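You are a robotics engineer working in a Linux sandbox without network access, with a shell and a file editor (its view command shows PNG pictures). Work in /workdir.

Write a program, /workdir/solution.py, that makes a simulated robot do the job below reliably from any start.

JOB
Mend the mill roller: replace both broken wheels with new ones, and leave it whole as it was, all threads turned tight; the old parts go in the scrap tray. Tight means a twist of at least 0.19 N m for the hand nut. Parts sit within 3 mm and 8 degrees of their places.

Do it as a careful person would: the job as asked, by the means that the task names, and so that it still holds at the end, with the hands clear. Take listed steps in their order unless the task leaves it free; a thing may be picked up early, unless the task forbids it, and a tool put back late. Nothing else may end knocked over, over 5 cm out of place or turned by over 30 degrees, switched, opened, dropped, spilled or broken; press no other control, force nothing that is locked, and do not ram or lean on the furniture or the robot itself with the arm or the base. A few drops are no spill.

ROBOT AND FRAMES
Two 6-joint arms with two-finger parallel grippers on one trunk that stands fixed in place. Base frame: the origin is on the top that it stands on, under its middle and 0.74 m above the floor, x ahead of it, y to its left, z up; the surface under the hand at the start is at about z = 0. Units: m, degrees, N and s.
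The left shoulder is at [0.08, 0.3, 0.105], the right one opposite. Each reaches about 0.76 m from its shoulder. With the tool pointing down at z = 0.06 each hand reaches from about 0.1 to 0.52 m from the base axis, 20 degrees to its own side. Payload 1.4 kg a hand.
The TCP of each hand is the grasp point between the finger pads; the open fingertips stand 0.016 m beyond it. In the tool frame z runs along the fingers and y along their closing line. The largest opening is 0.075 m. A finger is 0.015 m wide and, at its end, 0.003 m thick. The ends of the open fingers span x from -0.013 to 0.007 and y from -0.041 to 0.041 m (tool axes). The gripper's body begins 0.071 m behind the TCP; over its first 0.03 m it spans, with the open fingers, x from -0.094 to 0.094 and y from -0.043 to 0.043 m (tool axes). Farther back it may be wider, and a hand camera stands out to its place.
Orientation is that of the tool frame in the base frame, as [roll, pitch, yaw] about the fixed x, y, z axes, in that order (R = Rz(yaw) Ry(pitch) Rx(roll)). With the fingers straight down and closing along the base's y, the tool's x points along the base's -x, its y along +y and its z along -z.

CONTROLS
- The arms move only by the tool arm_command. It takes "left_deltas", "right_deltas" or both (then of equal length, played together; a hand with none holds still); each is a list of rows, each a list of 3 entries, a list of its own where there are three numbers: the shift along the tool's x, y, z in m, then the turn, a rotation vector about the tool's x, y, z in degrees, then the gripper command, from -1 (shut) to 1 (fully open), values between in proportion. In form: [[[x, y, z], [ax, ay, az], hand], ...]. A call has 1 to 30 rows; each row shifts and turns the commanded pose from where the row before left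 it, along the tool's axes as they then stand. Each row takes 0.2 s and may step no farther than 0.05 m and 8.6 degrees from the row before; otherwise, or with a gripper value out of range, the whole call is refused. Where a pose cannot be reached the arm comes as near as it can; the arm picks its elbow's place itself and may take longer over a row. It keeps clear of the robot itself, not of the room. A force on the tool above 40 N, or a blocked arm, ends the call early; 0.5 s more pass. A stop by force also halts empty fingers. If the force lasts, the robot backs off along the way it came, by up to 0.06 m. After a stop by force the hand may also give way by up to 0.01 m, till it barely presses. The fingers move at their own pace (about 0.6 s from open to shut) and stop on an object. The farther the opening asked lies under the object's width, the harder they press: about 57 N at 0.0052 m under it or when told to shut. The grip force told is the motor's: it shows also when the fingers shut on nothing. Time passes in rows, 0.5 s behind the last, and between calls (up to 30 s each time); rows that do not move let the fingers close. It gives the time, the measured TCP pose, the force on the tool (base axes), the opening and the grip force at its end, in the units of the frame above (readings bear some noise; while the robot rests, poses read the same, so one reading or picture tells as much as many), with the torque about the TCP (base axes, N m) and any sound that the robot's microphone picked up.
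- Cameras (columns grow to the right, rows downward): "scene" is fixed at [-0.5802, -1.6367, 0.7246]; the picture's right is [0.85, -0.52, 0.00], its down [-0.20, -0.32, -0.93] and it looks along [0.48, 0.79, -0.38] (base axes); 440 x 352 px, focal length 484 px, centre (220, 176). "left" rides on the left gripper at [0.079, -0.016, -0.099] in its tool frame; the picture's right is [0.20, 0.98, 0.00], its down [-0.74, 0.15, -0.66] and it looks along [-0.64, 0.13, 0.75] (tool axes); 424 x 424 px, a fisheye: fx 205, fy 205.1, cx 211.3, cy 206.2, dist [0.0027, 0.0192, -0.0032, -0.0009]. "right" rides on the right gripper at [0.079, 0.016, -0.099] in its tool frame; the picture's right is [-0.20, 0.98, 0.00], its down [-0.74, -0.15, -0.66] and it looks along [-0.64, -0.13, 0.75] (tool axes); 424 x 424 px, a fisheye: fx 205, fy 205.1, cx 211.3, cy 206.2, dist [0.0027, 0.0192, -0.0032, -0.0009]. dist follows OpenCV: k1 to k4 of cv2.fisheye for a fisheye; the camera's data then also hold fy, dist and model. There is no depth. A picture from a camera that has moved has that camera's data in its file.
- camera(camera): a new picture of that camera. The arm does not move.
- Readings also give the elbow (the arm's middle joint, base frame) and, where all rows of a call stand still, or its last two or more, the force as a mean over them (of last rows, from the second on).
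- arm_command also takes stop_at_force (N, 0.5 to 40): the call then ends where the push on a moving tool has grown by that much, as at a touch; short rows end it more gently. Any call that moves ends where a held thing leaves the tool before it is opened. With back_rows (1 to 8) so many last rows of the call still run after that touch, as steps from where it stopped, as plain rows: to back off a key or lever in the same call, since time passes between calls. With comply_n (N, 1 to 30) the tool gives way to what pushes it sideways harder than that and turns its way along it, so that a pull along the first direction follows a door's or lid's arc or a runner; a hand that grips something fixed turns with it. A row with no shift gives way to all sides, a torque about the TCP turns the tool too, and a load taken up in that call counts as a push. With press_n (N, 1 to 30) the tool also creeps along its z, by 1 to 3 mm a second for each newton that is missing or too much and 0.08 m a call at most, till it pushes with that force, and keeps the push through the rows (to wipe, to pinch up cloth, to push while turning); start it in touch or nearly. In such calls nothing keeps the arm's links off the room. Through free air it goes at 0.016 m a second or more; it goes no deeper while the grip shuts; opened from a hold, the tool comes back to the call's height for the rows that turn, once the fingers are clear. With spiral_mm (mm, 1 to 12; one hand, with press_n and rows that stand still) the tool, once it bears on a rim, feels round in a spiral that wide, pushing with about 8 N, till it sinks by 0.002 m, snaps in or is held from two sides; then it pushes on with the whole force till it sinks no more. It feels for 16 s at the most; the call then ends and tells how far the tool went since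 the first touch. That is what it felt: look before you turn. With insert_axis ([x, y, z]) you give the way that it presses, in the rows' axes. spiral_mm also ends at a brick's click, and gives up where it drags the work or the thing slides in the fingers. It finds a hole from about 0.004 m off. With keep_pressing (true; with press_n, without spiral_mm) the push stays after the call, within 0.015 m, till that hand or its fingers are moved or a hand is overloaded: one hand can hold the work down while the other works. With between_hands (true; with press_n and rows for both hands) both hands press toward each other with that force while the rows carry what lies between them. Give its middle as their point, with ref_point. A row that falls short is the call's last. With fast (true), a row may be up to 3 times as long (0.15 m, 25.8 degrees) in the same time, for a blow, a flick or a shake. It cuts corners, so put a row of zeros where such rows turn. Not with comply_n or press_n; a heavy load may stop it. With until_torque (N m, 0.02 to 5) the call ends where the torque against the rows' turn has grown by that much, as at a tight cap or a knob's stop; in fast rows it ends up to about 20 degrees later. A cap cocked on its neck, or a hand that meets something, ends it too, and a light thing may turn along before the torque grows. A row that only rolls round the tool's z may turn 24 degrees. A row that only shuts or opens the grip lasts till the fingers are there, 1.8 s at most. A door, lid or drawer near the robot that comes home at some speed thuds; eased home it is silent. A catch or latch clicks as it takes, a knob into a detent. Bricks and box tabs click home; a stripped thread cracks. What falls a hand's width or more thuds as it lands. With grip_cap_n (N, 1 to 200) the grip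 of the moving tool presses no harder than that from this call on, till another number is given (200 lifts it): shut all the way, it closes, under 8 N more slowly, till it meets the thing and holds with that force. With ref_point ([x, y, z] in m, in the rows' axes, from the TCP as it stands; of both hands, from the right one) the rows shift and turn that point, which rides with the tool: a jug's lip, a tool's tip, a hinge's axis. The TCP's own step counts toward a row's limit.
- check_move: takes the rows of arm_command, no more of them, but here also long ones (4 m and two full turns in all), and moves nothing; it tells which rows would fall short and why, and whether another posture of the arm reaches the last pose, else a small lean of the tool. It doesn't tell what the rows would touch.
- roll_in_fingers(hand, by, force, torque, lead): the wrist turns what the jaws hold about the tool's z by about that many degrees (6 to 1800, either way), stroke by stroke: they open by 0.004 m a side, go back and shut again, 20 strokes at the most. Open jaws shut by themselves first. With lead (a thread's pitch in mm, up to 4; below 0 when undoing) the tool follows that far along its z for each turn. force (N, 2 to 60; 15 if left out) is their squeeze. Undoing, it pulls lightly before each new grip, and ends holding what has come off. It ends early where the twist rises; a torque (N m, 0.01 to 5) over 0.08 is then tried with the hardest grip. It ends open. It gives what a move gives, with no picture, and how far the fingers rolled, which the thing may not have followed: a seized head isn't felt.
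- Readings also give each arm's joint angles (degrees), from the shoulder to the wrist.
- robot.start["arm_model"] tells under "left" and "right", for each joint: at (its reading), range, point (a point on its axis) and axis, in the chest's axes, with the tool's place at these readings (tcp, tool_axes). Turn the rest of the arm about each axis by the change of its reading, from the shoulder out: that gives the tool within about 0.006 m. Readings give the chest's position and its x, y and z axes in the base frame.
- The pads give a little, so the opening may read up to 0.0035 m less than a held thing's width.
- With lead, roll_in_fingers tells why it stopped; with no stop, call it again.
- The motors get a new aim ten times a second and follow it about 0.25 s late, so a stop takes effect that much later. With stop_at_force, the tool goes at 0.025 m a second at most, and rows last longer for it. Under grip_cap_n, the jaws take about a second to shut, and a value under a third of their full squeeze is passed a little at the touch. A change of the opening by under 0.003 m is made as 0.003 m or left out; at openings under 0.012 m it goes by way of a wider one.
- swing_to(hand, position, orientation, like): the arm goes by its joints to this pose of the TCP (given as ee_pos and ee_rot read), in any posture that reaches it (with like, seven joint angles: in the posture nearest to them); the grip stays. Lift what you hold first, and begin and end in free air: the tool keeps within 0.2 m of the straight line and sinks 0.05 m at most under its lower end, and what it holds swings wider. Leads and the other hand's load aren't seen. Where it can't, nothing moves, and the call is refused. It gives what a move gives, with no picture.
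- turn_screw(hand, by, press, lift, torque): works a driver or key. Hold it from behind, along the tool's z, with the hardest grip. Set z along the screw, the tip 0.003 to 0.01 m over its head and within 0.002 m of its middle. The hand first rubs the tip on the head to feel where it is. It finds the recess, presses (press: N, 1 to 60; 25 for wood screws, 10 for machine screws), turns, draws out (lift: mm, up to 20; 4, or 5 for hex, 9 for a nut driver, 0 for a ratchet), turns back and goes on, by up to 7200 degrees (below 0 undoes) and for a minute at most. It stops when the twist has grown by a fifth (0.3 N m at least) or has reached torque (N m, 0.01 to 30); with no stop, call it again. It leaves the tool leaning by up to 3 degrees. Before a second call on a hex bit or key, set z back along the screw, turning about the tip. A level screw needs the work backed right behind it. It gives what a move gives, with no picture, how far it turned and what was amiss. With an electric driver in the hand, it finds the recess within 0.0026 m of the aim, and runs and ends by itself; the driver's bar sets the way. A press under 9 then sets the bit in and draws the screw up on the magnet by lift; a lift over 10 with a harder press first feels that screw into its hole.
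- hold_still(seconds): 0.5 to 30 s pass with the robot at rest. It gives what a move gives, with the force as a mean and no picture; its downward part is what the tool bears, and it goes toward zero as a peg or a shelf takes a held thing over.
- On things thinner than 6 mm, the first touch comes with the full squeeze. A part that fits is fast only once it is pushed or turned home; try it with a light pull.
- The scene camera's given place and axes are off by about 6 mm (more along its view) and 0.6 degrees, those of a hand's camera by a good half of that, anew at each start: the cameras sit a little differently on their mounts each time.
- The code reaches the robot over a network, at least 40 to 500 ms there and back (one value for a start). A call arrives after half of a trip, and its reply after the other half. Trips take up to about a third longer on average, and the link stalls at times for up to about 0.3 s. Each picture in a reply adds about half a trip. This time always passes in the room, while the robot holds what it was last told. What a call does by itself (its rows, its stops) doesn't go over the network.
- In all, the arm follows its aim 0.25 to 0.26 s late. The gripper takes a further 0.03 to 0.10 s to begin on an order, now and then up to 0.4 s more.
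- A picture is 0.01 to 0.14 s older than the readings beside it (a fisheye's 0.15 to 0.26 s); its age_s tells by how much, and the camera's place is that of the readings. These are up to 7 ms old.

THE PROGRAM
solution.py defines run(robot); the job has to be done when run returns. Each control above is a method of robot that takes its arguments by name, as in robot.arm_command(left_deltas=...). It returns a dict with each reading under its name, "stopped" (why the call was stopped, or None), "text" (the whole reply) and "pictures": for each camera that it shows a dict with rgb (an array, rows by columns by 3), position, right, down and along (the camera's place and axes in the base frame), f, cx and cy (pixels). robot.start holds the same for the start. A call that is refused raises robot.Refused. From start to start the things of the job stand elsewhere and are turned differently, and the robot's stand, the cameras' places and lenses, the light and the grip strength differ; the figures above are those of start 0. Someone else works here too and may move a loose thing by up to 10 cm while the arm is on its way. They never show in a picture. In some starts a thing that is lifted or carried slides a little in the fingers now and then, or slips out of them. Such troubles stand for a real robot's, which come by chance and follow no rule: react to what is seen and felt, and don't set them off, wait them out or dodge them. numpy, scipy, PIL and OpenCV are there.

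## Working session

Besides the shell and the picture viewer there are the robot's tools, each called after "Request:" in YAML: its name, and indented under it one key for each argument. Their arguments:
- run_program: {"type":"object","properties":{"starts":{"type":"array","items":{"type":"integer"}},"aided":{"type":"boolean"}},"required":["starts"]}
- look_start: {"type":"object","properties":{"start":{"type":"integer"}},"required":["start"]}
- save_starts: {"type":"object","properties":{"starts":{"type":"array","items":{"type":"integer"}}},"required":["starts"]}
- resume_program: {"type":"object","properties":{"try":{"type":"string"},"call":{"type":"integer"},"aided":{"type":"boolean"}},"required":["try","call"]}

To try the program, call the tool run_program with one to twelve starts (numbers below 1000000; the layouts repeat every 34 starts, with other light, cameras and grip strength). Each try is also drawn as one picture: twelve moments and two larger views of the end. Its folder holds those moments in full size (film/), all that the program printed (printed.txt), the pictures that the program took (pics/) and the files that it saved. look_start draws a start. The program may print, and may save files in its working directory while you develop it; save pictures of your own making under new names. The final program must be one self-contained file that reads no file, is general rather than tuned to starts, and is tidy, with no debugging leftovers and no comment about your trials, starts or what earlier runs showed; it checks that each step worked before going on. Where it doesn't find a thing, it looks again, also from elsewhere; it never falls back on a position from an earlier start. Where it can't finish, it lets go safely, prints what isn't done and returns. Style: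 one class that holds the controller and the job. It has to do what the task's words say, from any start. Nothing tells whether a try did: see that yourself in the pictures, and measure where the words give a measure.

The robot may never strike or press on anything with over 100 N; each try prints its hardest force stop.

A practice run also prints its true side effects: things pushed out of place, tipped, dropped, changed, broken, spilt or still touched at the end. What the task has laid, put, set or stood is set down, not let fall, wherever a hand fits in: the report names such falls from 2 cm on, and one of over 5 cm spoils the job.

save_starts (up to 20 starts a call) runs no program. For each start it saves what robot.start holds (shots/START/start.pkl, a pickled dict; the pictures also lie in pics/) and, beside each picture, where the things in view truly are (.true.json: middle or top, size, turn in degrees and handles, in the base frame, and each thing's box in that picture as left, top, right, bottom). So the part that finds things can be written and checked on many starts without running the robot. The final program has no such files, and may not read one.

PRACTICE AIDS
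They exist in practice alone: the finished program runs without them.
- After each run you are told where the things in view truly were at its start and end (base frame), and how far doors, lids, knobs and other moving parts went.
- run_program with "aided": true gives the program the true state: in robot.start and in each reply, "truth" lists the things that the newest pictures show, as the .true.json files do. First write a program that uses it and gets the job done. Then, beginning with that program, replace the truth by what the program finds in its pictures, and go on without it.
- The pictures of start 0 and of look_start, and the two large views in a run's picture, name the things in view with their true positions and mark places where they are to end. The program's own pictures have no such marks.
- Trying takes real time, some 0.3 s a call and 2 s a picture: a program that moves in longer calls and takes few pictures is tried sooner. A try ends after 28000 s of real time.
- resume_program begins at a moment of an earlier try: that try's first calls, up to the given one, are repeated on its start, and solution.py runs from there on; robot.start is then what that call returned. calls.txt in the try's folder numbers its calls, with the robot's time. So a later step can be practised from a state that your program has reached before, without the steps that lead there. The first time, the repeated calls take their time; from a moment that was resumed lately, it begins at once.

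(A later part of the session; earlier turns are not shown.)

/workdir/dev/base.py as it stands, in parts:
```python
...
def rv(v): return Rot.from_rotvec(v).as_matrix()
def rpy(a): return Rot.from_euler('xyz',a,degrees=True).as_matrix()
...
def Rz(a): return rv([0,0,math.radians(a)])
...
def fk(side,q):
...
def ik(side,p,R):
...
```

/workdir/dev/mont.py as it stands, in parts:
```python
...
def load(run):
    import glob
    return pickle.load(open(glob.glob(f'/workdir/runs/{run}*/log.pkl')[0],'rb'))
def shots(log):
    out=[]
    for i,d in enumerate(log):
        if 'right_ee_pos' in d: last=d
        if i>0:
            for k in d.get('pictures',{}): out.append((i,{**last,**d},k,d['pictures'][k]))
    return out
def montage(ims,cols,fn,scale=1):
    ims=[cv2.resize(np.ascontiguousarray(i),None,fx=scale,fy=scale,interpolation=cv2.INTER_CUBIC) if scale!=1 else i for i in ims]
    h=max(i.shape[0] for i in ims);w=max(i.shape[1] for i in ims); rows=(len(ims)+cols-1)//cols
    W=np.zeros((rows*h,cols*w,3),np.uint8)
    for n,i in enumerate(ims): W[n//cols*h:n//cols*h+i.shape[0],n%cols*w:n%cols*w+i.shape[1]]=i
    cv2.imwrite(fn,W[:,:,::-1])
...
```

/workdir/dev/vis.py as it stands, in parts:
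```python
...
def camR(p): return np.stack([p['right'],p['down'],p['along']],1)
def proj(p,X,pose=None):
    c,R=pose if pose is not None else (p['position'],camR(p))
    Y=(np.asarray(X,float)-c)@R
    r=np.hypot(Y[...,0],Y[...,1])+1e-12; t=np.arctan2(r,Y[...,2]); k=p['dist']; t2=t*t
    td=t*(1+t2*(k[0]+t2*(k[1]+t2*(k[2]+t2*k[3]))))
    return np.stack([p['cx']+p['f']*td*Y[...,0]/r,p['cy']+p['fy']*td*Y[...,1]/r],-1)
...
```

```bash
cd /workdir/dev; cat > edge.py <<'E'
from vis import *
from base import *
from scipy.ndimage import gaussian_filter1d
from scipy.optimize import least_squares
def samp(img,uv):
    uv=np.asarray(uv,np.float32); sh=uv.shape[:-1]; u=uv.reshape(sh[0],-1,2)
    x0=np.clip(np.floor(u[...,0]).astype(int),0,img.shape[1]-2); y0=np.clip(np.floor(u[...,1]).astype(int),0,img.shape[0]-2)
    fx=np.clip(u[...,0]-x0,0,1)[...,None]; fy=np.clip(u[...,1]-y0,0,1)[...,None]
    o=(img[y0,x0]*(1-fx)+img[y0,x0+1]*fx)*(1-fy)+(img[y0+1,x0]*(1-fx)+img[y0+1,x0+1]*fx)*fy
    return o.reshape(sh+(img.shape[2],))
def search(img,uv,n,w,reach):
    s=np.arange(-reach-2,reach+2.01,0.5); t=n[:,::-1]*[1,-1]
    pts=uv[:,None,None]+s[None,:,None,None]*n[:,None,None]+np.array([-1,0,1.])[None,None,:,None]*t[:,None,None]
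    prof=samp(img,pts).mean(2)
    d=gaussian_filter1d(prof,1.2,axis=1,order=1)*2
    g=(d*w[:,None]).sum(-1)/(prof.mean((1,2))[:,None]+10)
    sc=g*np.exp(-0.5*(s/reach)**2); sc[:,:4]=sc[:,-4:]=-1
    i=sc.argmax(1); k=np.arange(len(i))
    a,b,c=g[k,i-1],g[k,i],g[k,i+1]
    den=a-2*b+c; off=np.where(den<0,0.5*(a-c)/np.minimum(den,-1e-9),0)
    ok=(np.abs(off)<=1)&(den<0)
    return s[i]+0.5*np.clip(off,-1,1),np.where(ok,b,0)
def inview(p,uv):
    return (uv[:,0]>3)&(uv[:,0]<420)&(uv[:,1]>3)&(uv[:,1]<420)&(np.hypot(uv[:,0]-p['cx'],uv[:,1]-p['cy'])<224)
def plate_model(dims):
    a,b,t,r,zf=dims
    P=[];T=[];N=[];K=[]
    for k,(nx,ny) in enumerate([(1,0),(0,1),(-1,0),(0,-1)]):
        hl,hd=(b,a) if nx else (a,b)
        for z,kind in ((t,0),(0,1)):
            for u in np.linspace(-0.93,0.93,24):
                P.append([nx*hd-ny*u*hl,ny*hd+nx*u*hl,z]);T.append([-ny,nx,0]);N.append([nx,ny,0]);K.append(kind)
    for z,kind in ((zf,2),(t,3)):
      for an in np.linspace(0,2*np.pi,48,endpoint=False):
        P.append([r*np.cos(an),r*np.sin(an),z]);T.append([-np.sin(an),np.cos(an),0]);N.append([np.cos(an),np.sin(an),0]);K.append(kind)
    return np.array(P),np.array(T),np.array(N),np.array(K)
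def hidden(c,P,rad=0.031,z0=0.02,z1=0.18):
    s=np.linspace(0,1,60)[None,:,None]; X=P[:,None]+s*(c-P)[:,None]
    return ((np.hypot(X[...,0],X[...,1])<rad)&(X[...,2]>z0)&(X[...,2]<z1)).any(1)
def gripmask(p,h,uv):
    poly=np.array([(157,178),(172,280),(265,280),(258,162),(348,245),(345,310),(285,360),(285,424),(160,424),(160,355),(82,300),(100,240)],np.float32)
    if h=='left': poly[:,0]=424-poly[:,0]
    return np.array([cv2.pointPolygonTest(poly,(float(u),float(v)),True)>-6 for u,v in uv])
def match_plate(p,h,pose,dims,reach):
    "pose: camera in the stack's frame"
    P,T,N,K=plate_model(dims); c=pose[0]
    uv=proj(p,P,pose); t=proj(p,P+T*1e-4,pose)-uv; t/=np.linalg.norm(t,axis=1)[:,None]; n=t[:,::-1]*[1,-1]
    n*=np.sign(((proj(p,P+N*1e-4,pose)-uv)*n).sum(1))[:,None]
    facing=((c-P)*N).sum(1)>0
    dz=np.where(K<2,dims[2],dims[4]-dims[2])*np.where(K%2==0,-1,1)
    wid=np.abs(((proj(p,P+dz[:,None]*[0,0,1],pose)-uv)*n).sum(1))
    ok=inview(p,uv)&~hidden(c,P)&~gripmask(p,h,uv)
    ok&=np.where(K%2==0,~facing,facing)
    w=np.where((K<2)[:,None],np.array([.6,.6,.2]),np.array([1.,-.7,0]))
    d,g=search(p['rgb'].astype(np.float32),uv,n,w,reach)
    ok&=g>np.where(K<2,0.04,0.015)
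    return dict(idx=np.where(ok)[0],uv=(uv+d[:,None]*n)[ok],n=n[ok],d=d[ok],K=K[ok],wid=wid[ok],facing=facing[ok])
E
cat > ba1.py <<'E'
from edge import *
import sys
DIMS=np.array([0.07,0.055,0.012,0.036,0.016])
def prep(run):
    log=load(run); S=shots(log); T=log[0]['truth']; T=T['things'] if isinstance(T,dict) else T
    st=[t for t in T if t['name']=='broken wheel'][0]; s0=np.array(st['centre'])*[1,1,0]; Rs=Rz(st['yaw'])
    V=[]
    for i,d,h,p in S:
        p0,R0=np.array(d[h+'_ee_pos']),rpy(d[h+'_ee_rot'])
        V.append(dict(h=h,p=p,d=d,c=R0.T@(p['position']-p0),Rc=R0.T@camR(p),q=np.delete(d[h+'_joint angles'],2)))
    c=np.mean([v['c'] for v in V],0); Rc=Rot.from_matrix([v['Rc'] for v in V]).mean().as_matrix()
    for v in V:
        Rcam=Rot.from_matrix(camR(v['p'])).as_matrix()
        R0=Rcam@Rc.T; p0=v['p']['position']-R0@c
        v.update(c=c,Rc=Rc,p0=p0,R0=R0,q=ik(v['h'],p0,R0))
    return V,s0,Rs
def campose(v,x,s0,Rs):
    p1,R1=fk(v['h'],v['q']+x[6:12]); p1,R1=p1+R1@x[:3]*1e-3,R1@rv(np.radians(x[3:6]))
    return Rs.T@(p1+R1@v['c']-s0),Rs.T@R1@v['Rc']
def coarse(v,pose):
    p=v['p']; im=cv2.GaussianBlur(np.log(p['rgb'].astype(np.float32)[...,1]+10),(0,0),1.5)
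    gx,gy=cv2.Sobel(im,-1,1,0),cv2.Sobel(im,-1,0,1); G=np.clip(np.dstack([gx,gy]),-.6,.6)
    P,T,N,K=plate_model(DIMS); k=(K==0)&~hidden(pose[0],P); P=P[k];N=N[k]
    best=(-1e9,None)
    for a in np.arange(-6,6.1,1.5):
      for dz in (-0.02,-0.01,0,0.01,0.02):
        ps=(Rz(a)@pose[0]+[0,0,dz],Rz(a)@pose[1])
        g=np.arange(-0.045,0.0451,0.003); D=np.array([(x,y,0) for x in g for y in g])
        uv=proj(p,P[None]+D[:,None],ps); n=proj(p,P+N*1e-4,ps)-proj(p,P,ps); n/=np.linalg.norm(n,axis=1)[:,None]
        sc=(samp(G,uv)*n).sum((1,2)); j=sc.argmax()
        if sc[j]>best[0]: best=(sc[j],(ps[0]-D[j],ps[1]))
    return best[1]
def resid(v,pose,dims):
    m=v['m']; P=plate_model(dims)[0] if not isinstance(dims,tuple) else dims[0]
    return ((proj(v['p'],P[m['idx']],pose)-m['uv'])*m['n']).sum(1)
def free(v,pose,dims,reaches=(5,3,2)):
    M=plate_model(dims); p0=pose
    for reach in reaches:
        v['m']=match_plate(v['p'],v['h'],pose,dims,reach)
        f=lambda x:(p0[0]+x[:3]*1e-3,rv(np.radians(x[3:]))@p0[1])
        s=least_squares(lambda x:np.r_[resid(v,f(x),M),x[:3]/60,x[3:]/12],np.zeros(6),loss='cauchy',f_scale=0.5)
        pose=f(s.x)
    return pose
if __name__=='__main__':
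  out={}
  for run in ('006_start1/','006_start6','006_start9','006_start17'):
    V,s0,Rs=prep(run); ims=[]
    for n,v in enumerate(V):
        pose=coarse(v,campose(v,np.zeros(12),s0,Rs)); pose=free(v,pose,DIMS); v['free']=pose
        r=resid(v,pose,DIMS); v['rms']=np.median(np.abs(r))
        im=cv2.resize(v['p']['rgb'],None,fx=2,fy=2,interpolation=cv2.INTER_CUBIC)
        for (a,b),e in zip(v['m']['uv'],r): cv2.circle(im,(int(a*2+1),int(b*2+1)),1,(0,255,255) if abs(e)<.5 else (255,0,0),-1)
        ims.append(im[:420])
    print(run,[(len(v['m']['idx']),round(float(v['rms']),2)) for v in V])
    out[run]=(V,s0,Rs)
    if run=='006_start6': montage([ims[i] for i in (1,10,11,14,19,22)],2,'../pics/a.png')
  pickle.dump(out,open('ba1.pkl','wb'))
E
time python3 ba1.py
```

```text
Traceback (most recent call last):
  File "/workdir/dev/ba1.py", line 47, in <module>
    V,s0,Rs=prep(run); ims=[]
            ~~~~^^^^^
  File "/workdir/dev/ba1.py", line 5, in prep
    log=load(run); S=shots(log); T=log[0]['truth']; T=T['things'] if isinstance(T,dict) else T
  File "/workdir/dev/mont.py", line 4, in load
    return pickle.load(open(glob.glob(f'/workdir/runs/{run}*/log.pkl')[0],'rb'))
                            ~~~~~~~~~~~~~~~~~~~~~~~~~~~~~~~~~~~~~~~~~~^^^
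IndexError: list index out of range

real	0m1.559s
user	0m0.677s
sys	0m0.196s
```

View /workdir/pics/a.png

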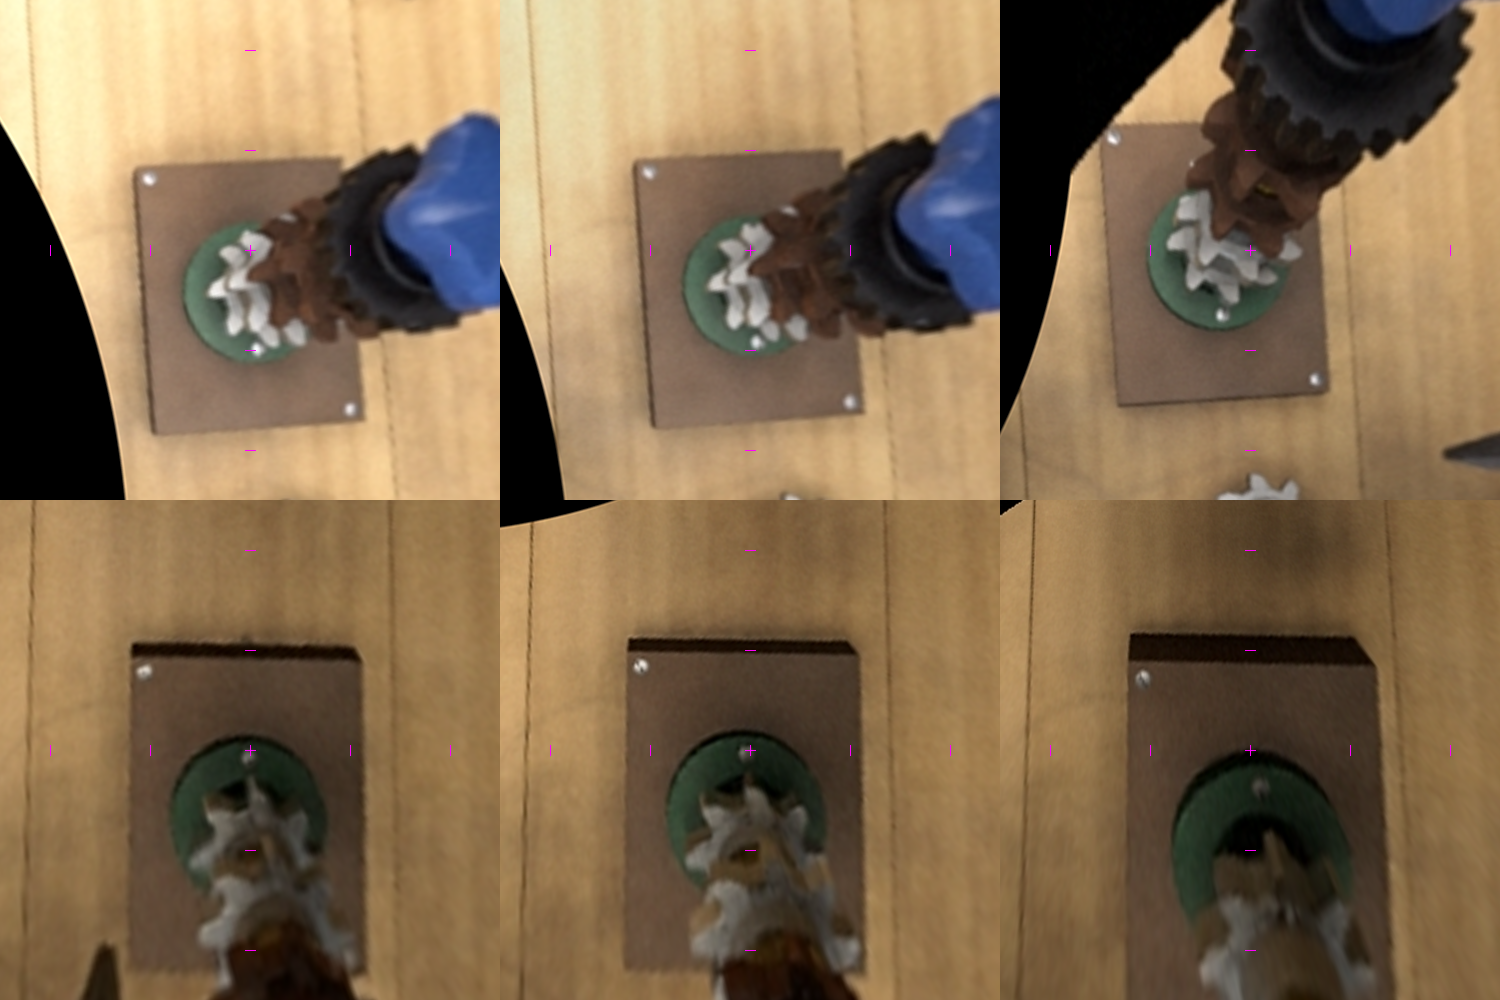

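```bash
cd /workdir/dev; sed -i "s#return pickle.load(open(glob.glob(f'/workdir/runs/{run}\*/log.pkl')\[0\],'rb'))#return pickle.load(open((glob.glob(f'/workdir/runs/{run}/log.pkl') or glob.glob(f'/workdir/runs/{run}*/log.pkl'))[0],'rb'))#" mont.py; sed -i "s#006_start1/#006_start1#" ba1.py; time python3 ba1.py
```

```text
006_start1 [(106, 0.07), (104, 0.06), (107, 0.08), (104, 0.06), (99, 0.06), (104, 0.07), (106, 0.05), (104, 0.06), (101, 0.06), (104, 0.07), (99, 0.08), (98, 0.1), (103, 0.06), (106, 0.1), (99, 0.09), (104, 0.06), (110, 0.08), (107, 0.08), (98, 0.1), (84, 0.09), (64, 0.12), (75, 0.07), (69, 0.15), (102, 0.05), (94, 0.1), (88, 0.1), (57, 0.08), (94, 0.08)]
006_start6 [(103, 0.08), (102, 0.06), (106, 0.06), (102, 0.06), (94, 0.09), (102, 0.06), (106, 0.06), (102, 0.07), (100, 0.06), (102, 0.06), (97, 0.08), (98, 0.09), (101, 0.07), (103, 0.07), (92, 0.07), (102, 0.06), (109, 0.09), (103, 0.06), (104, 0.06), (91, 0.1), (65, 0.19), (64, 0.09), (97, 0.08), (100, 0.06), (93, 0.07), (78, 0.09), (54, 0.14), (91, 0.08)]
006_start9 [(105, 0.08), (102, 0.06), (106, 0.07), (102, 0.06), (99, 0.09), (102, 0.04), (105, 0.04), (103, 0.06), (101, 0.08), (102, 0.07), (99, 0.06), (96, 0.09), (102, 0.05), (105, 0.06), (97, 0.07), (103, 0.06), (109, 0.1), (106, 0.07), (99, 0.09), (85, 0.07), (60, 0.15), (77, 0.08), (71, 0.14), (100, 0.05), (89, 0.06), (63, 0.12), (65, 0.09), (88, 0.07)]
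006_start17 [(107, 0.1), (104, 0.1), (108, 0.1), (106, 0.09), (101, 0.1), (106, 0.09), (107, 0.07), (105, 0.11), (107, 0.11), (105, 0.11), (98, 0.12), (96, 0.13), (105, 0.12), (103, 0.1), (94, 0.16), (106, 0.1), (109, 0.07), (106, 0.08), (98, 0.09), (90, 0.1), (70, 0.27), (58, 0.09), (96, 0.13), (97, 0.08), (87, 0.11), (55, 0.27), (65, 0.1), (95, 0.12)]
real	1m4.154s
user	1m1.597s
sys	0m0.861s
```

View /workdir/pics/a.png

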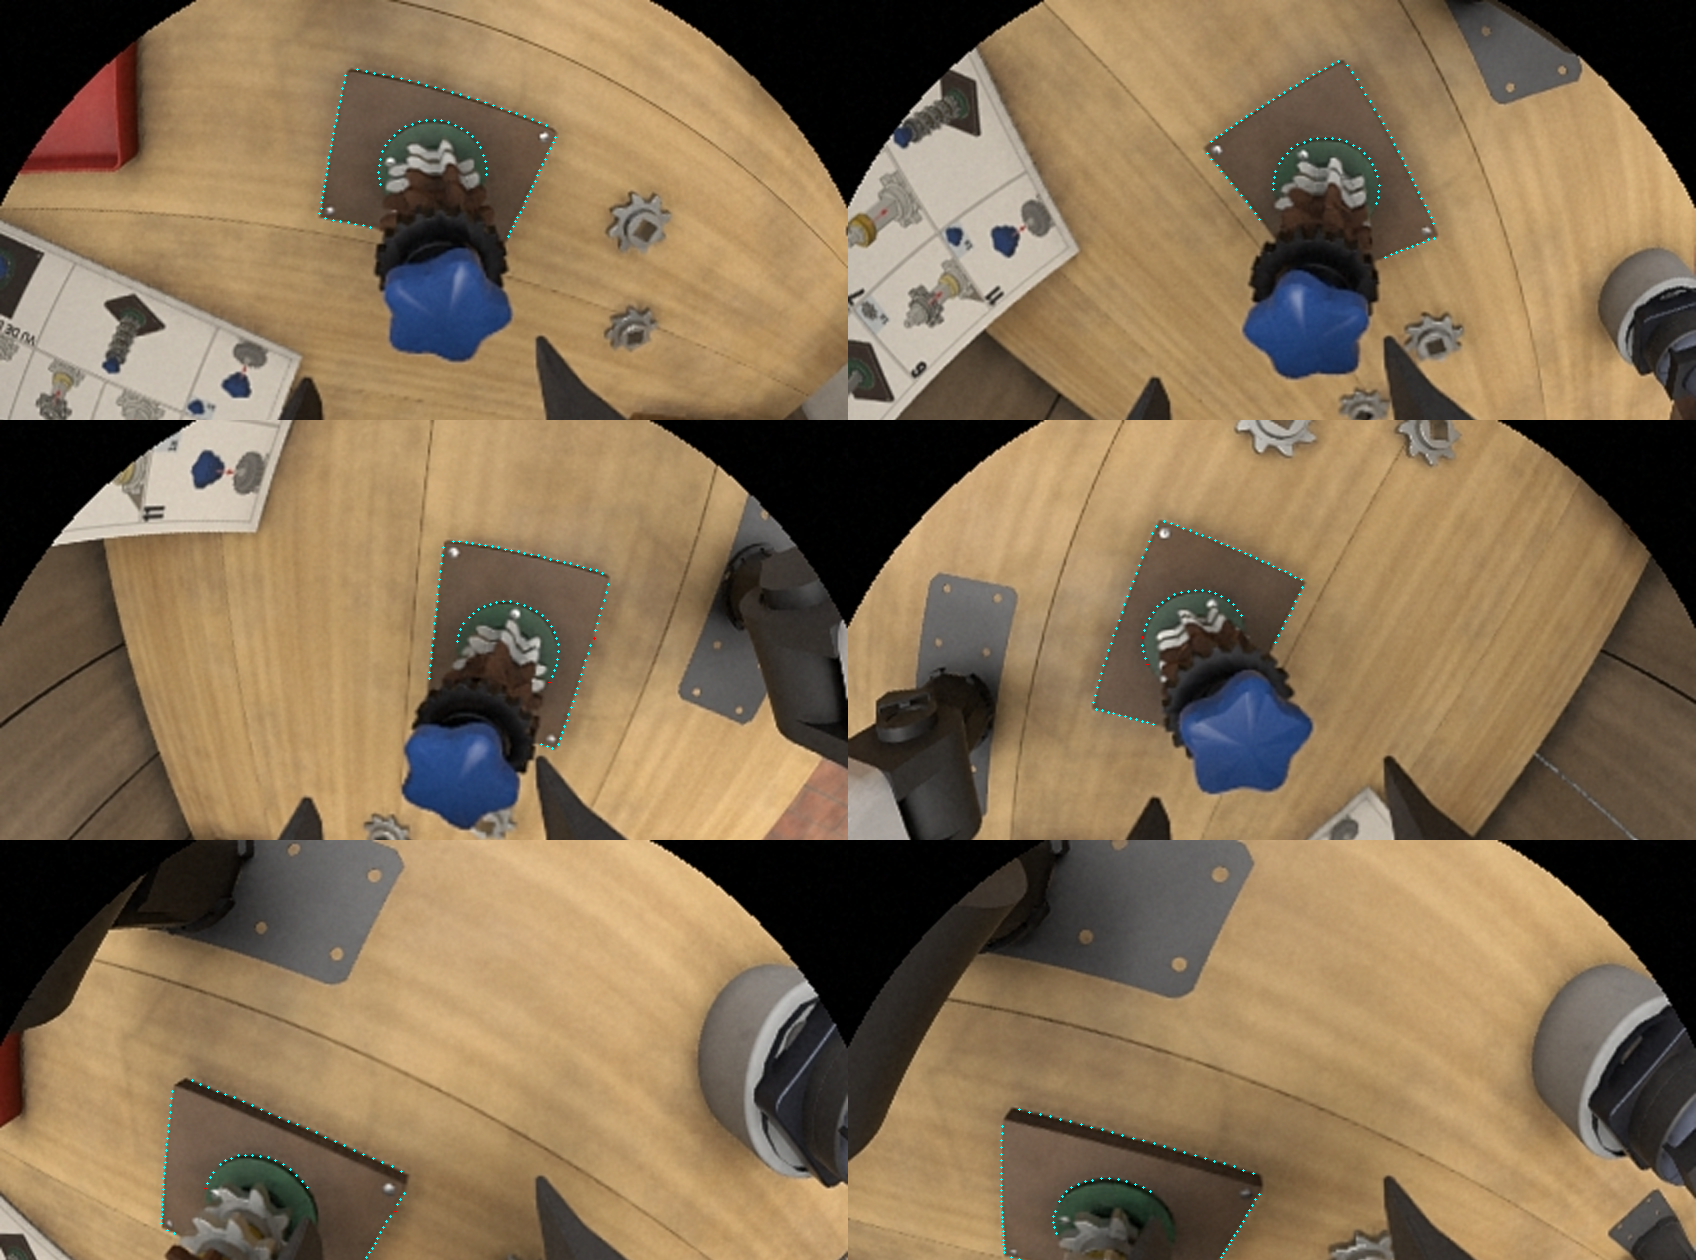

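```bash
cd /workdir/dev; cat > ba2.py <<'E'
from ba1 import *
out=pickle.load(open('ba1.pkl','rb'))
for run,(V,s0,Rs) in out.items():
    print(run)
    if run in ('006_start1','006_start17'):
      for n,v in enumerate(V):
        c,R=v['free']; R1=Rs@R@v['Rc'].T; p1=Rs@c+s0-R1@v['c']
        print(n,v['q'].round(0),'dp',((p1-v['p0'])*1e3).round(1),'dR',np.degrees(Rot.from_matrix(R1@v['R0'].T).as_rotvec()).round(2),'dq',(ik(v['h'],p1,R1)-v['q']).round(1))
    for name,mask in (('joint',[0]*6+[1]*6),('tool',[1]*6+[0]*6),('both',[1]*12)):
        mask=np.array(mask)
        def f(x):
            M=plate_model(np.r_[DIMS[0],DIMS[1:]+x[12:]*1e-3])
            return np.concatenate([resid(v,campose(v,x[:12]*mask,s0,Rs),M) for v in V]+[x*0.1])
        s=least_squares(f,np.zeros(16),loss='soft_l1',f_scale=0.5,max_nfev=30)
        print(name,s.x.round(2),np.median(abs(s.fun)).round(2))
E
time python3 ba2.py
```

```text
006_start1
0 [ 32. -22.  93.  85.  90.   0.] dp [-7.7 -2.7  5.5] dR [-0.21 -0.33 -1.1 ] dq [ 1.2 -0.9 -1.   1.7  1.3  2. ]
1 [ 31. -17.  97.  85.  90.   0.] dp [-6.2 -1.3  6.6] dR [-0.61 -0.32 -1.05] dq [ 1.3 -0.5 -1.3  1.9  1.3  2.1]
2 [ 31. -23. 101.  87.  90.   0.] dp [-6.9 -0.8  6.6] dR [-0.63 -0.52 -1.1 ] dq [ 2.  -0.6 -1.3  1.9  1.6  2.7]
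3 [ 31. -17.  98.  85.  90.   0.] dp [-6.9 -1.8  6.7] dR [-0.47 -0.52 -1.13] dq [ 1.3 -0.9 -1.1  1.8  1.3  2.1]
4 [ 31. -11.  93.  83.  90.   0.] dp [-3.7 -0.4  6.6] dR [-0.98  0.19 -1.2 ] dq [ 1.   0.5 -2.1  2.3  1.3  1.9]
5 [ 32. -17.  97.  85.  90.   0.] dp [-5.4 -1.8  6.6] dR [-0.57 -0.2  -1.21] dq [ 0.9 -0.4 -1.4  2.   1.1  1.9]
6 [ 41. -17.  98.  85.  90.  -0.] dp [-6.3 -1.8  6.5] dR [-0.8  -0.46 -1.13] dq [ 1.7 -0.4 -1.4  2.   1.6  2.5]
7 [ 31. -17.  97.  85.  90.  -0.] dp [-6.4 -1.9  6.8] dR [-0.42 -0.52 -1.2 ] dq [ 1.1 -0.9 -1.1  1.8  1.2  2.1]
8 [ 21. -17.  97.  85.  90.  -0.] dp [-5.8 -0.7  7.1] dR [-0.33 -0.19 -1.11] dq [ 0.8 -0.5 -1.4  1.9  0.8  1.7]
9 [ 31. -17.  97.  85.  90.  -0.] dp [-6.4 -2.   6.7] dR [-0.38 -0.4  -1.17] dq [ 1.  -0.8 -1.2  1.8  1.1  2. ]
10 [ 40. -21. 101.  83.  92. -31.] dp [-6.6 -4.9  5.4] dR [-0.   -0.74 -1.2 ] dq [ 0.7 -1.5 -0.3  1.4  1.   1.7]
11 [ 48. -28. 107.  82.  96. -64.] dp [-4.8 -6.2  5.6] dR [ 0.01 -0.45 -1.17] dq [ 0.4 -1.  -0.8  1.7  0.8  1.4]
12 [ 31. -17.  98.  85.  90.  -1.] dp [-5.7 -1.4  6.9] dR [-0.44 -0.33 -0.95] dq [ 1.  -0.5 -1.4  1.9  1.1  1.8]
13 [ 22. -21. 100.  84.  87.  31.] dp [-5.5 -0.7  6.7] dR [-0.4  -0.17 -0.96] dq [ 1.  -0.5 -1.4  1.9  1.   1.7]
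14 [ 14. -28. 107.  82.  84.  64.] dp [-5.1 -0.1  6.5] dR [-0.3  -0.37 -0.78] dq [ 1.1 -0.7 -1.3  1.6  1.   1.6]
15 [ 31. -17.  97.  85.  90.  -0.] dp [-5.5 -1.1  6.9] dR [-0.67 -0.18 -1.26] dq [ 1.2 -0.2 -1.6  2.   1.3  2.2]
16 [ 30. -40. 103.  82.  89.  -1.] dp [-13.2  -4.4   4.3] dR [ 0.43 -1.31 -0.93] dq [ 4.1 -2.7 -0.4  1.9  3.2  3.9]
17 [ 31. -25. 100.  80.  90.  -0.] dp [-8.8 -2.8  5.7] dR [-0.24 -0.53 -1.25] dq [ 1.6 -1.4 -0.7  1.8  1.6  2.4]
18 [ 66.  -9. 104.  84.  90.  24.] dp [-5.2 -1.9  4.5] dR [-1.07 -1.56 -0.74] dq [ 2.2 -0.4 -0.8  1.6  1.8  3. ]
19 [ 66.  -9. 118.  70.  90.  24.] dp [-3.5 -1.8  3.1] dR [-1.45 -1.67 -0.98] dq [ 2.  -0.2 -0.6  1.5  2.1  3. ]
20 [ 64. -22. 137.  50.  88.  23.] dp [ 4.5 -7.   7.6] dR [ 0.18  0.3  -1.63] dq [-2.5 -1.6 -0.8  2.4 -0.6 -0.8]
21 [ 62.  -3. 123.  60.  90.  51.] dp [-2.6 -1.4  4.2] dR [-1.2  -1.08 -0.9 ] dq [ 1.3 -0.4 -0.8  1.8  1.5  2.2]
22 [ 63. -30. 132.  63.  88.  22.] dp [  5.2 -11.2   7.4] dR [ 2.02  0.01 -1.17] dq [-4.9 -3.6  0.2  1.8 -2.  -3.3]
23 [ -3.  -8. 104.  84.  90. -24.] dp [-4.2 -2.9  5.8] dR [ 0.8  -0.84 -1.21] dq [-1.6 -1.3 -0.4  0.9 -0.9 -0.4]
24 [ -3.  -9. 118.  70.  90. -24.] dp [-3.5 -1.5  5.5] dR [ 0.78 -0.8  -1.18] dq [-1.2 -1.5 -0.2  0.9 -0.8 -0.1]
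25 [ -2. -21. 136.  51.  92. -24.] dp [-5.8 -0.7  5.3] dR [ 0.61 -0.86 -1.38] dq [-0.9 -2.5  0.2  1.4 -0.5  0.7]
26 [ -0.  -3. 123.  60.  90. -51.] dp [-2.9 -1.2  3.7] dR [ 0.47  0.3  -1.42] dq [-0.8 -0.4 -0.5  1.2 -0.5  0.7]
27 [ -1. -30. 132.  63.  92. -23.] dp [-6.  -0.5  5.1] dR [ 0.64 -0.78 -0.95] dq [-0.9 -2.1 -0.2  1.5 -0.6  0.2]
joint [ 0.    0.    0.    0.    0.    0.   -0.33 -0.86 -0.6   1.42  0.21  1.02  0.24 -2.62 -0.13 -1.29] 0.35
tool [  4.3   -1.09 -12.53   0.14  -0.27   1.19  -0.    -0.    -0.    -0.     0.     0.    -0.15   3.32   0.4    2.98] 0.32
both [  4.09   0.26 -10.8    0.05  -0.53   0.4   -0.63   1.14  -0.66   0.43   0.01   0.6   -0.13   1.64   0.11   2.41] 0.28
006_start6
joint [ 0.    0.    0.    0.    0.    0.   -0.54  1.11 -2.74  3.76  2.86  4.18  1.75  6.33  2.27 -0.17] 1.02
tool [  5.58  -6.66 -23.14   2.27   0.8    2.54  -0.     0.    -0.     0.     0.     0.     0.58  18.53   3.49   6.67] 1.29
both [ -2.43  -1.12 -11.13  -0.72   0.59   2.54  -0.39   2.28  -1.21   1.92   2.93   1.51   1.05   8.94   1.78   5.03] 0.9
006_start9
joint [ 0.    0.    0.    0.    0.    0.   -0.16 -1.67 -1.49  3.32  0.54  0.03  1.48  2.03  1.57 -1.99] 0.99
tool [  7.96   1.25 -27.08   1.04   0.09  -0.12  -0.     0.     0.     0.     0.    -0.     0.42  14.9    2.8    6.56] 1.02
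both [  5.43   3.07 -18.01   0.11  -0.49  -0.9   -0.52   2.04  -1.51   1.55   0.94   1.21   0.78   8.58   1.66   4.09] 0.72
006_start17
0 [ 47. -21.  92.  85.  90.   0.] dp [-3.8  1.4  5. ] dR [ 0.9  -1.32 -3.41] dq [ 1.7 -0.3 -1.1  1.2  0.7 -2.2]
1 [ 47. -17.  97.  85.  90.   0.] dp [-1.6  1.   5.8] dR [ 0.66 -0.87 -3.46] dq [ 1.1  0.  -1.5  1.3  0.4 -2.6]
2 [ 47. -22. 100.  87.  90.   0.] dp [-2.8  2.2  6.1] dR [ 0.54 -1.22 -3.12] dq [ 1.5 -0.5 -1.2  1.3  0.8 -1.9]
3 [ 46. -17.  98.  85.  90.   0.] dp [-3.3  1.4  5.7] dR [ 0.57 -1.3  -3.45] dq [ 1.7 -0.6 -1.   1.1  0.8 -2.1]
4 [ 46. -11.  93.  83.  90.   0.] dp [-1.3  0.1  5.2] dR [ 0.89 -0.84 -3.44] dq [ 1.2  0.3 -1.5  1.3  0.6 -2.5]
5 [ 46. -17.  97.  84.  90.  -0.] dp [-2.6  1.1  5.6] dR [ 0.74 -1.27 -3.17] dq [ 1.6 -0.3 -1.1  1.1  1.  -1.9]
6 [ 36. -17.  97.  85.  90.  -0.] dp [-2.8  0.6  6.7] dR [ 0.87 -0.92 -3.3 ] dq [ 1.4 -0.1 -1.6  1.5  0.7 -2.1]
7 [ 46. -17.  97.  85.  90.  -1.] dp [-1.5  0.8  6.1] dR [ 0.76 -0.82 -3.31] dq [ 1.1  0.2 -1.6  1.4  0.5 -2.4]
8 [ 56. -17.  97.  85.  90.  -1.] dp [-1.8  0.1  4.8] dR [ 0.77 -1.02 -3.41] dq [ 1.6  0.3 -1.4  1.2  0.8 -2.1]
9 [ 46. -17.  97.  85.  90.  -1.] dp [-2.2  2.1  5.6] dR [ 0.47 -1.03 -3.29] dq [ 1.  -0.4 -1.1  1.1  0.4 -2.5]
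10 [ 38. -20. 100.  84.  88.  31.] dp [-7.9  2.3  4.3] dR [ 0.58 -1.73 -3.54] dq [ 2.2 -1.6 -0.2  0.8  1.1 -1.7]
11 [ 30. -28. 107.  82.  85.  64.] dp [-12.3  -1.3   3.4] dR [ 1.14 -2.19 -3.26] dq [ 4.5 -1.9 -0.1  0.8  2.4  0.5]
12 [ 46. -17.  97.  85.  90.   0.] dp [-1.   2.9  5.6] dR [ 0.23 -0.7  -3.3 ] dq [ 0.2 -0.3 -1.2  1.2 -0.2 -3.2]
13 [ 55. -21. 100.  84.  92. -31.] dp [-0.  -1.6  6.2] dR [ 0.74 -0.92 -3.3 ] dq [ 1.2  0.5 -1.7  1.2  0.5 -2.4]
14 [ 63. -27. 106.  82.  95. -64.] dp [ 0.8 -5.8  6.4] dR [ 0.75 -0.52 -3.76] dq [ 0.7  1.2 -2.1  1.  -0.2 -3.2]
15 [ 46. -17.  97.  85.  90.  -0.] dp [-2.4  0.6  5.6] dR [ 0.82 -1.   -3.46] dq [ 1.5 -0.  -1.4  1.3  0.7 -2.2]
16 [ 46. -40. 103.  82.  90.  -1.] dp [-7.2  4.8  6.1] dR [ 0.81 -2.58 -2.99] dq [ 4.4 -1.5 -1.1  1.5  2.8 -0.3]
17 [ 47. -24.  99.  80.  90.   1.] dp [-2.7  2.3  5. ] dR [ 1.03 -1.21 -3.33] dq [ 1.2 -0.2 -1.1  1.3  0.6 -2.6]
18 [ 12.  -8. 104.  84.  90. -24.] dp [-0.3  4.4  6. ] dR [-1.4  -1.02 -3.11] dq [-1.4 -1.3 -0.5  0.7 -1.2 -4.5]
19 [ 12.  -8. 118.  71.  90. -24.] dp [0.7 3.9 5.4] dR [-1.58 -0.86 -3.39] dq [-1.4 -1.4 -0.3  0.7 -1.4 -4.8]
20 [ 13. -21. 136.  50.  92. -24.] dp [ 3.6 -1.2 11.7] dR [ 2.43  1.1  -4.13] dq [ 1.9  1.7 -3.7  3.5  1.5 -2.7]
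21 [ 15.  -3. 122.  61.  90. -51.] dp [  2.6 -10.1  -9.1] dR [ 1.33  4.35 -3.37] dq [ 2.5  5.6 -2.8  1.7  0.1 -0.9]
22 [ 15. -29. 132.  63.  92. -22.] dp [-1.8  4.6  5.6] dR [-0.63 -0.89 -3.34] dq [-2.  -2.  -0.2  1.2 -1.8 -5.1]
23 [ 81.  -8. 104.  84.  90.  24.] dp [-3.   1.3  1.5] dR [ 0.27 -1.2  -3.41] dq [ 2.1 -0.  -0.4  0.5  1.2 -1.3]
24 [ 81.  -8. 117.  71.  90.  25.] dp [-0.5  0.6  0.3] dR [ 1.03 -0.99 -2.96] dq [ 1.4  0.9 -0.7  0.7  1.1 -1.5]
25 [ 80. -22. 136.  51.  88.  24.] dp [ 23.2   5.9 -15.1] dR [ 1.64 -1.87 -2.87] dq [-5.2  2.3  1.8 -2.7  0.2 -8.4]
26 [ 78.  -3. 123.  60.  90.  51.] dp [-3.8  3.9  1.9] dR [ 0.39 -1.03 -3.39] dq [ 1.8 -0.6 -0.   0.8  1.1 -1.6]
27 [ 78. -30. 132.  63.  88.  22.] dp [-0.8  3.2  0.4] dR [ 0.83 -1.86 -3.1 ] dq [ 2.1 -0.  -0.3  0.8  1.7 -1.5]
joint [ 0.    0.    0.    0.    0.    0.    0.32 -0.25 -0.5   0.66 -0.02 -2.76  0.53 -3.44 -0.09 -0.57] 0.42
tool [ 1.56  3.28 -6.31  0.56 -0.38  2.68 -0.   -0.    0.   -0.   -0.   -0.    0.22 -0.28  0.15  1.52] 0.42
both [ 3.31  3.21 -9.32 -0.23 -0.35  0.37  0.2   0.82 -0.07 -0.44 -0.8  -2.8   0.01  0.21  0.1   1.83] 0.23
real	0m11.575s
user	0m19.851s
sys	0m0.113s
```

```bash
cd /workdir/dev; cat > ba3.py <<'E'
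from ba1 import *
out=pickle.load(open('ba1.pkl','rb'))
def gn(f,x,it=8,c=0.3,nprior=None):
    for _ in range(it):
        r=f(x); J=np.stack([(f(x+1e-3*np.eye(len(x))[i])-r)/1e-3 for i in range(len(x))],1)
        w=1/np.sqrt(1+(r/c)**2)
        if nprior: w[-nprior:]=1
        x=x-np.linalg.lstsq(J*w[:,None],r*w,rcond=None)[0]
    return x,f(x),np.linalg.inv((J*w[:,None]).T@(J*w[:,None]))
if __name__=='__main__':
  for run,(V,s0,Rs) in out.items():
    V=[v for v in V if v['rms']<0.12 and len(v['m']['idx'])>75]
    # free poses eliminated by projection
    g=np.zeros(8)
    def rv_(v,y,g):
        p=dict(v['p']); p['f']*=1+g[0]/100; p['fy']*=1+g[0]/100; p['cx']+=g[1]; p['cy']+=g[2]; p['dist']=p['dist']+[g[3]/100,0,0,0]
        M=plate_model(np.r_[DIMS[0],DIMS[1:]+g[4:]*1e-3]) if tuple(g[4:]) not in cache else cache[tuple(g[4:])]
        cache[tuple(g[4:])]=M
        return resid({**v,'p':p},(v['free'][0]+y[:3]*1e-3,rv(np.radians(y[3:]))@v['free'][1]),M)
    cache={}; Y=np.zeros((len(V),6))
    for it in range(6):
        A=np.eye(8)*1e-3; b=np.zeros(8); keep=[]; R=[]
        for v,y in zip(V,Y):
            r=rv_(v,y,g); w=1/np.sqrt(1+(r/0.3)**2); R.append(r)
            Jy=np.stack([(rv_(v,y+1e-3*e,g)-r)/1e-3 for e in np.eye(6)],1)*w[:,None]
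            Jg=np.stack([(rv_(v,y,g+1e-3*e)-r)/1e-3 for e in np.eye(8)],1)*w[:,None]
            Pn=np.linalg.pinv(Jy); Q=Jg-Jy@Pn@Jg; A+=Q.T@Q; b+=Q.T@(r*w); keep.append((Pn,Jg,r*w))
        dg=-np.linalg.solve(A,b); g=g+dg
        for y,(Pn,Jg,r) in zip(Y,keep): y-=Pn@(r+Jg@dg)
    print(run,len(V),'f% cx cy k1%| b t r zf',g.round(2),'sd',(0.12*np.sqrt(np.diag(np.linalg.inv(A)))).round(2),np.median(np.abs(np.concatenate(R))).round(3))
E
time python3 ba3.py
```

```text
006_start1 24 f% cx cy k1%| b t r zf [-1.88  0.52 -6.53 -0.5  -0.   -0.15  0.03  0.23] sd [0.18 0.43 0.94 0.05 0.02 0.08 0.02 0.1 ] 0.065
006_start6 25 f% cx cy k1%| b t r zf [-1.39  0.06 -4.52 -0.29 -0.03  0.22  0.05  0.54] sd [0.19 0.42 0.85 0.05 0.02 0.07 0.01 0.1 ] 0.066
006_start9 24 f% cx cy k1%| b t r zf [-1.4  -0.57 -3.25 -0.26 -0.03 -0.23 -0.03  0.28] sd [0.23 0.43 0.99 0.06 0.02 0.08 0.02 0.11] 0.061
006_start17 18 f% cx cy k1%| b t r zf [ 3.72 -0.27 14.63 -0.02  0.18  1.43  0.51  2.39] sd [0.33 0.53 1.66 0.07 0.04 0.18 0.02 0.19] 0.089
real	0m1.279s
user	0m1.107s
sys	0m0.147s
```

```bash
cd /workdir/dev; cat > ba4.py <<'E'
from ba1 import *
import sys
out=pickle.load(open('ba1.pkl','rb'))
M=plate_model(DIMS)
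names='mx my mz rx ry rz | q0 q1 q2 q3 q4 q5 | f cx cy k1 | g1 g2 | dz'.replace('|','').split()
def grav(q):
    a=np.radians(q[1]); b=np.radians(q[1]+q[2]-90-13.8)
    return np.array([0,np.sin(a)*0.264+np.cos(b)*0.2,np.cos(b)*0.2,0,0,0])/0.2
def setup(v,y,g,s0,Rs):
    p=dict(v['p']); p['f']*=1+g[12]/100; p['fy']*=1+g[12]/100; p['cx']+=g[13]; p['cy']+=g[14]; p['dist']=p['dist']+[g[15]/100,0,0,0]
    x=g[:12].copy(); x[6:]+=y+grav(v['q'])*[0,g[16],g[17],0,0,0]
    return p,campose(v,x,s0+[0,0,g[18]*1e-3],Rs)
def solve(V,s0,Rs,sig,sy,g=None,Y=None,rematch=False,its=5):
    n=len(sig); g=np.zeros(n) if g is None else g.copy(); Y=np.zeros((len(V),6)) if Y is None else Y.copy()
    SP=0.25
    def rv_(v,y,g):
        p,pose=setup(v,y,g,s0,Rs); return resid({**v,'p':p},pose,M)/SP
    for it in range(its):
        A=np.diag(1/sig**2); b=g/sig**2; keep=[]; R=[]; cost=((g/sig)**2).sum(); ld=0
        for v,y in zip(V,Y):
            if rematch and it>0:
                p,pose=setup(v,y,g,s0,Rs); v['m']=match_plate(p,v['h'],pose,DIMS,4 if it<3 else 2)
            r=rv_(v,y,g); w=1/np.sqrt(1+(r/(1.2 if it>1 else 10))**2); R.append(r*SP)
            Jy=np.stack([(rv_(v,y+1e-3*e,g)-r)/1e-3 for e in np.eye(6)],1)*w[:,None]
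            Jg=np.stack([(rv_(v,y,g+1e-3*e)-r)/1e-3 if s>1e-3 else 0*r for e,s in zip(np.eye(n),sig)],1)*w[:,None]
            Hy=np.linalg.inv(Jy.T@Jy+np.diag(1/sy**2)); by=Jy.T@(r*w)+y/sy**2; C=Jg.T@Jy
            A+=Jg.T@Jg-C@Hy@C.T; b+=Jg.T@(r*w)-C@Hy@by; keep.append((Hy,by,C))
            cost+=(1.44*np.log(1+(r/1.2)**2)).sum()+((y/sy)**2).sum()
        dg=-np.linalg.solve(A,b); g=g+dg
        for y,(Hy,by,C) in zip(Y,keep): y-=Hy@(by+C.T@dg)
    return g,Y,np.sqrt(np.diag(np.linalg.inv(A))),np.median(np.abs(np.concatenate(R))),cost
if __name__=='__main__':
  res={}
  for run,(V,s0,Rs) in out.items():
    sig=np.array([4,4,4,.4,.4,.4,2,2,2,2,2,3,1e-4,1e-4,1e-4,1e-4,1e-4,1e-4,1e-4]); sy=np.full(6,0.2)
    good=[v for v in V if v['rms']<0.12 and len(v['m']['idx'])>75]
    g,Y,sd,med,c=solve(good,s0,Rs,sig,sy)
    g,Y,sd,med,c=solve(V,s0,Rs,sig,sy,g,None,True,6)
    print(run)
    for name,ch in (('base',{}),('f',{12:3}),('intr',{12:3,13:3,14:3,15:1}),('grav',{16:1,17:1}),('grav+f',{16:1,17:1,12:3}),('dz',{18:10})):
        s=sig.copy()
        for k,x in ch.items(): s[k]=x
        g2,Y2,sd,med,c=solve(V,s0,Rs,s,sy,g,Y,False,4)
        print(f'{name:7}',g2.round(1),'med',med.round(3),'cost',round(c),'Y',Y2.std(0).round(2))
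    res[run]=(V,s0,Rs,g,Y)
  pickle.dump(res,open('ba4.pkl','wb'))
E
time python3 ba4.py
```

```text
006_start1
base    [ 3.2  1.3 -5.4  0.3 -0.8  0.  -0.1  0.3 -0.7  1.   0.4  0.9  0.   0.   0.   0.   0.   0.   0. ] med 0.084 cost 848 Y [0.14 0.16 0.15 0.17 0.17 0.09]
f       [ 0.2  1.2 -5.2  0.5 -0.7  0.  -0.3 -0.3  0.4  0.1  0.2  0.7 -1.4  0.   0.   0.   0.   0.   0. ] med 0.08 cost 784 Y [0.18 0.15 0.11 0.16 0.17 0.17]
intr    [ 2.9  1.3 -3.1  0.3  0.7  0.  -0.1 -0.7  1.  -0.3  0.2  0.9 -1.  -0.4 -5.4 -0.5  0.   0.   0. ] med 0.074 cost 658 Y [0.12 0.12 0.11 0.13 0.12 0.15]
grav    [ 3.2  1.4 -5.4  0.3 -0.8  0.  -0.1 -0.4 -0.7  1.   0.3  0.9  0.   0.   0.   0.   1.2  0.1  0. ] med 0.082 cost 829 Y [0.15 0.12 0.16 0.17 0.18 0.09]
grav+f  [ 0.2  1.2 -5.3  0.5 -0.7  0.  -0.3 -0.9  0.7  0.1  0.2  0.7 -1.4  0.   0.   0.   1.2 -0.3  0. ] med 0.078 cost 768 Y [0.18 0.11 0.13 0.15 0.17 0.17]
dz      [ 3.3  1.3 -9.9  0.3 -0.8  0.  -0.1  0.4 -0.8  0.9  0.3  0.9  0.   0.   0.   0.   0.   0.   4.6] med 0.083 cost 839 Y [0.15 0.14 0.16 0.14 0.18 0.09]
006_start6
base    [-10.9  -1.7   8.5   0.3  -0.1   0.1  -0.3   1.1  -1.1   3.6   2.2   2.8   0.    0.    0.    0.    0.    0.    0. ] med 0.078 cost 1126 Y [0.24 0.11 0.24 0.33 0.55 0.29]
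f       [-11.7  -1.7   8.7   0.3  -0.1   0.1  -0.4   0.9  -0.9   3.4   2.2   2.8  -0.4   0.    0.    0.    0.    0.    0. ] med 0.076 cost 1121 Y [0.24 0.11 0.24 0.33 0.55 0.32]
intr    [-11.5  -2.1   8.7   0.4  -0.1   0.1  -0.4   0.9  -0.9   3.4   2.2   2.9  -0.2  -0.5   0.1  -0.1   0.    0.    0. ] med 0.076 cost 1118 Y [0.24 0.11 0.24 0.33 0.55 0.32]
grav    [-10.9  -1.7   8.4   0.3  -0.1   0.1  -0.3   1.4  -0.5   3.5   2.2   2.8   0.    0.    0.    0.   -0.6  -0.7   0. ] med 0.078 cost 1119 Y [0.24 0.1  0.22 0.32 0.55 0.29]
grav+f  [-11.8  -1.7   8.6   0.3  -0.    0.1  -0.4   1.2  -0.1   3.3   2.2   2.8  -0.4   0.    0.    0.   -0.6  -0.8   0. ] med 0.076 cost 1113 Y [0.24 0.09 0.21 0.32 0.55 0.32]
dz      [-10.9  -1.7  10.1   0.3  -0.1   0.1  -0.3   1.   -1.1   3.6   2.2   2.8   0.    0.    0.    0.    0.    0.   -1.6] med 0.078 cost 1125 Y [0.24 0.11 0.25 0.32 0.55 0.29]
006_start9
base    [-4.5  4.3 -0.3  0.6 -0.6 -0.  -0.9  0.6 -0.8  2.7  0.4 -0.7  0.   0.   0.   0.   0.   0.   0. ] med 0.073 cost 923 Y [0.23 0.09 0.22 0.23 0.5  0.26]
f       [-4.9  4.3 -0.2  0.6 -0.6 -0.  -0.9  0.5 -0.7  2.6  0.4 -0.7 -0.2  0.   0.   0.   0.   0.   0. ] med 0.073 cost 922 Y [0.23 0.09 0.22 0.23 0.5  0.27]
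intr    [-4.5  3.6 -0.4  0.7 -0.5 -0.  -0.9  0.5 -0.7  2.6  0.4 -0.7  0.1 -0.8 -0.1 -0.2  0.   0.   0. ] med 0.069 cost 910 Y [0.24 0.1  0.22 0.23 0.51 0.28]
grav    [-4.5  4.3 -0.4  0.6 -0.6 -0.  -0.9  0.7 -0.2  2.7  0.4 -0.7  0.   0.   0.   0.  -0.3 -0.6  0. ] med 0.074 cost 921 Y [0.23 0.09 0.21 0.22 0.5  0.26]
grav+f  [-4.9  4.3 -0.4  0.6 -0.6 -0.  -0.9  0.6  0.   2.6  0.4 -0.8 -0.2  0.   0.   0.  -0.3 -0.7  0. ] med 0.073 cost 920 Y [0.23 0.09 0.2  0.22 0.5  0.27]
dz      [-4.6  4.3  1.2  0.6 -0.6 -0.  -0.9  0.5 -0.8  2.7  0.4 -0.7  0.   0.   0.   0.   0.   0.  -1.5] med 0.074 cost 922 Y [0.23 0.09 0.23 0.22 0.5  0.26]
006_start17
base    [ 4.7  0.7 -5.8 -0.2 -0.9  0.   0.4  1.1 -0.9  0.4 -0.3 -3.1  0.   0.   0.   0.   0.   0.   0. ] med 0.109 cost 1460 Y [0.14 0.2  0.19 0.19 0.14 0.12]
f       [ 1.7  1.  -4.8 -0.2 -0.8  0.   0.3  0.6 -0.1 -0.3 -0.3 -3.1 -1.3  0.   0.   0.   0.   0.   0. ] med 0.109 cost 1422 Y [0.17 0.21 0.17 0.18 0.14 0.14]
intr    [ 5.   1.1 -2.6 -0.3  0.9  0.   0.3 -0.1  0.8 -0.9 -0.4 -3.  -0.8  1.2 -6.4 -0.6  0.   0.   0. ] med 0.102 cost 1275 Y [0.12 0.2  0.14 0.14 0.09 0.12]
grav    [ 4.7  0.8 -5.7 -0.2 -0.9  0.   0.4  0.7 -1.9  0.4 -0.3 -3.1  0.   0.   0.   0.   0.7  1.   0. ] med 0.109 cost 1450 Y [0.15 0.19 0.17 0.2  0.14 0.12]
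grav+f  [ 1.8  1.  -4.7 -0.2 -0.9  0.   0.3  0.4 -1.1 -0.2 -0.3 -3.1 -1.3  0.   0.   0.   0.5  1.   0. ] med 0.109 cost 1416 Y [0.17 0.2  0.16 0.18 0.14 0.14]
dz      [ 4.7  0.7 -6.7 -0.2 -0.9  0.   0.4  1.1 -0.9  0.3 -0.3 -3.1  0.   0.   0.   0.   0.   0.   0.8] med 0.109 cost 1460 Y [0.14 0.2  0.19 0.19 0.14 0.12]
real	0m17.006s
user	0m15.501s
sys	0m0.:00s
```

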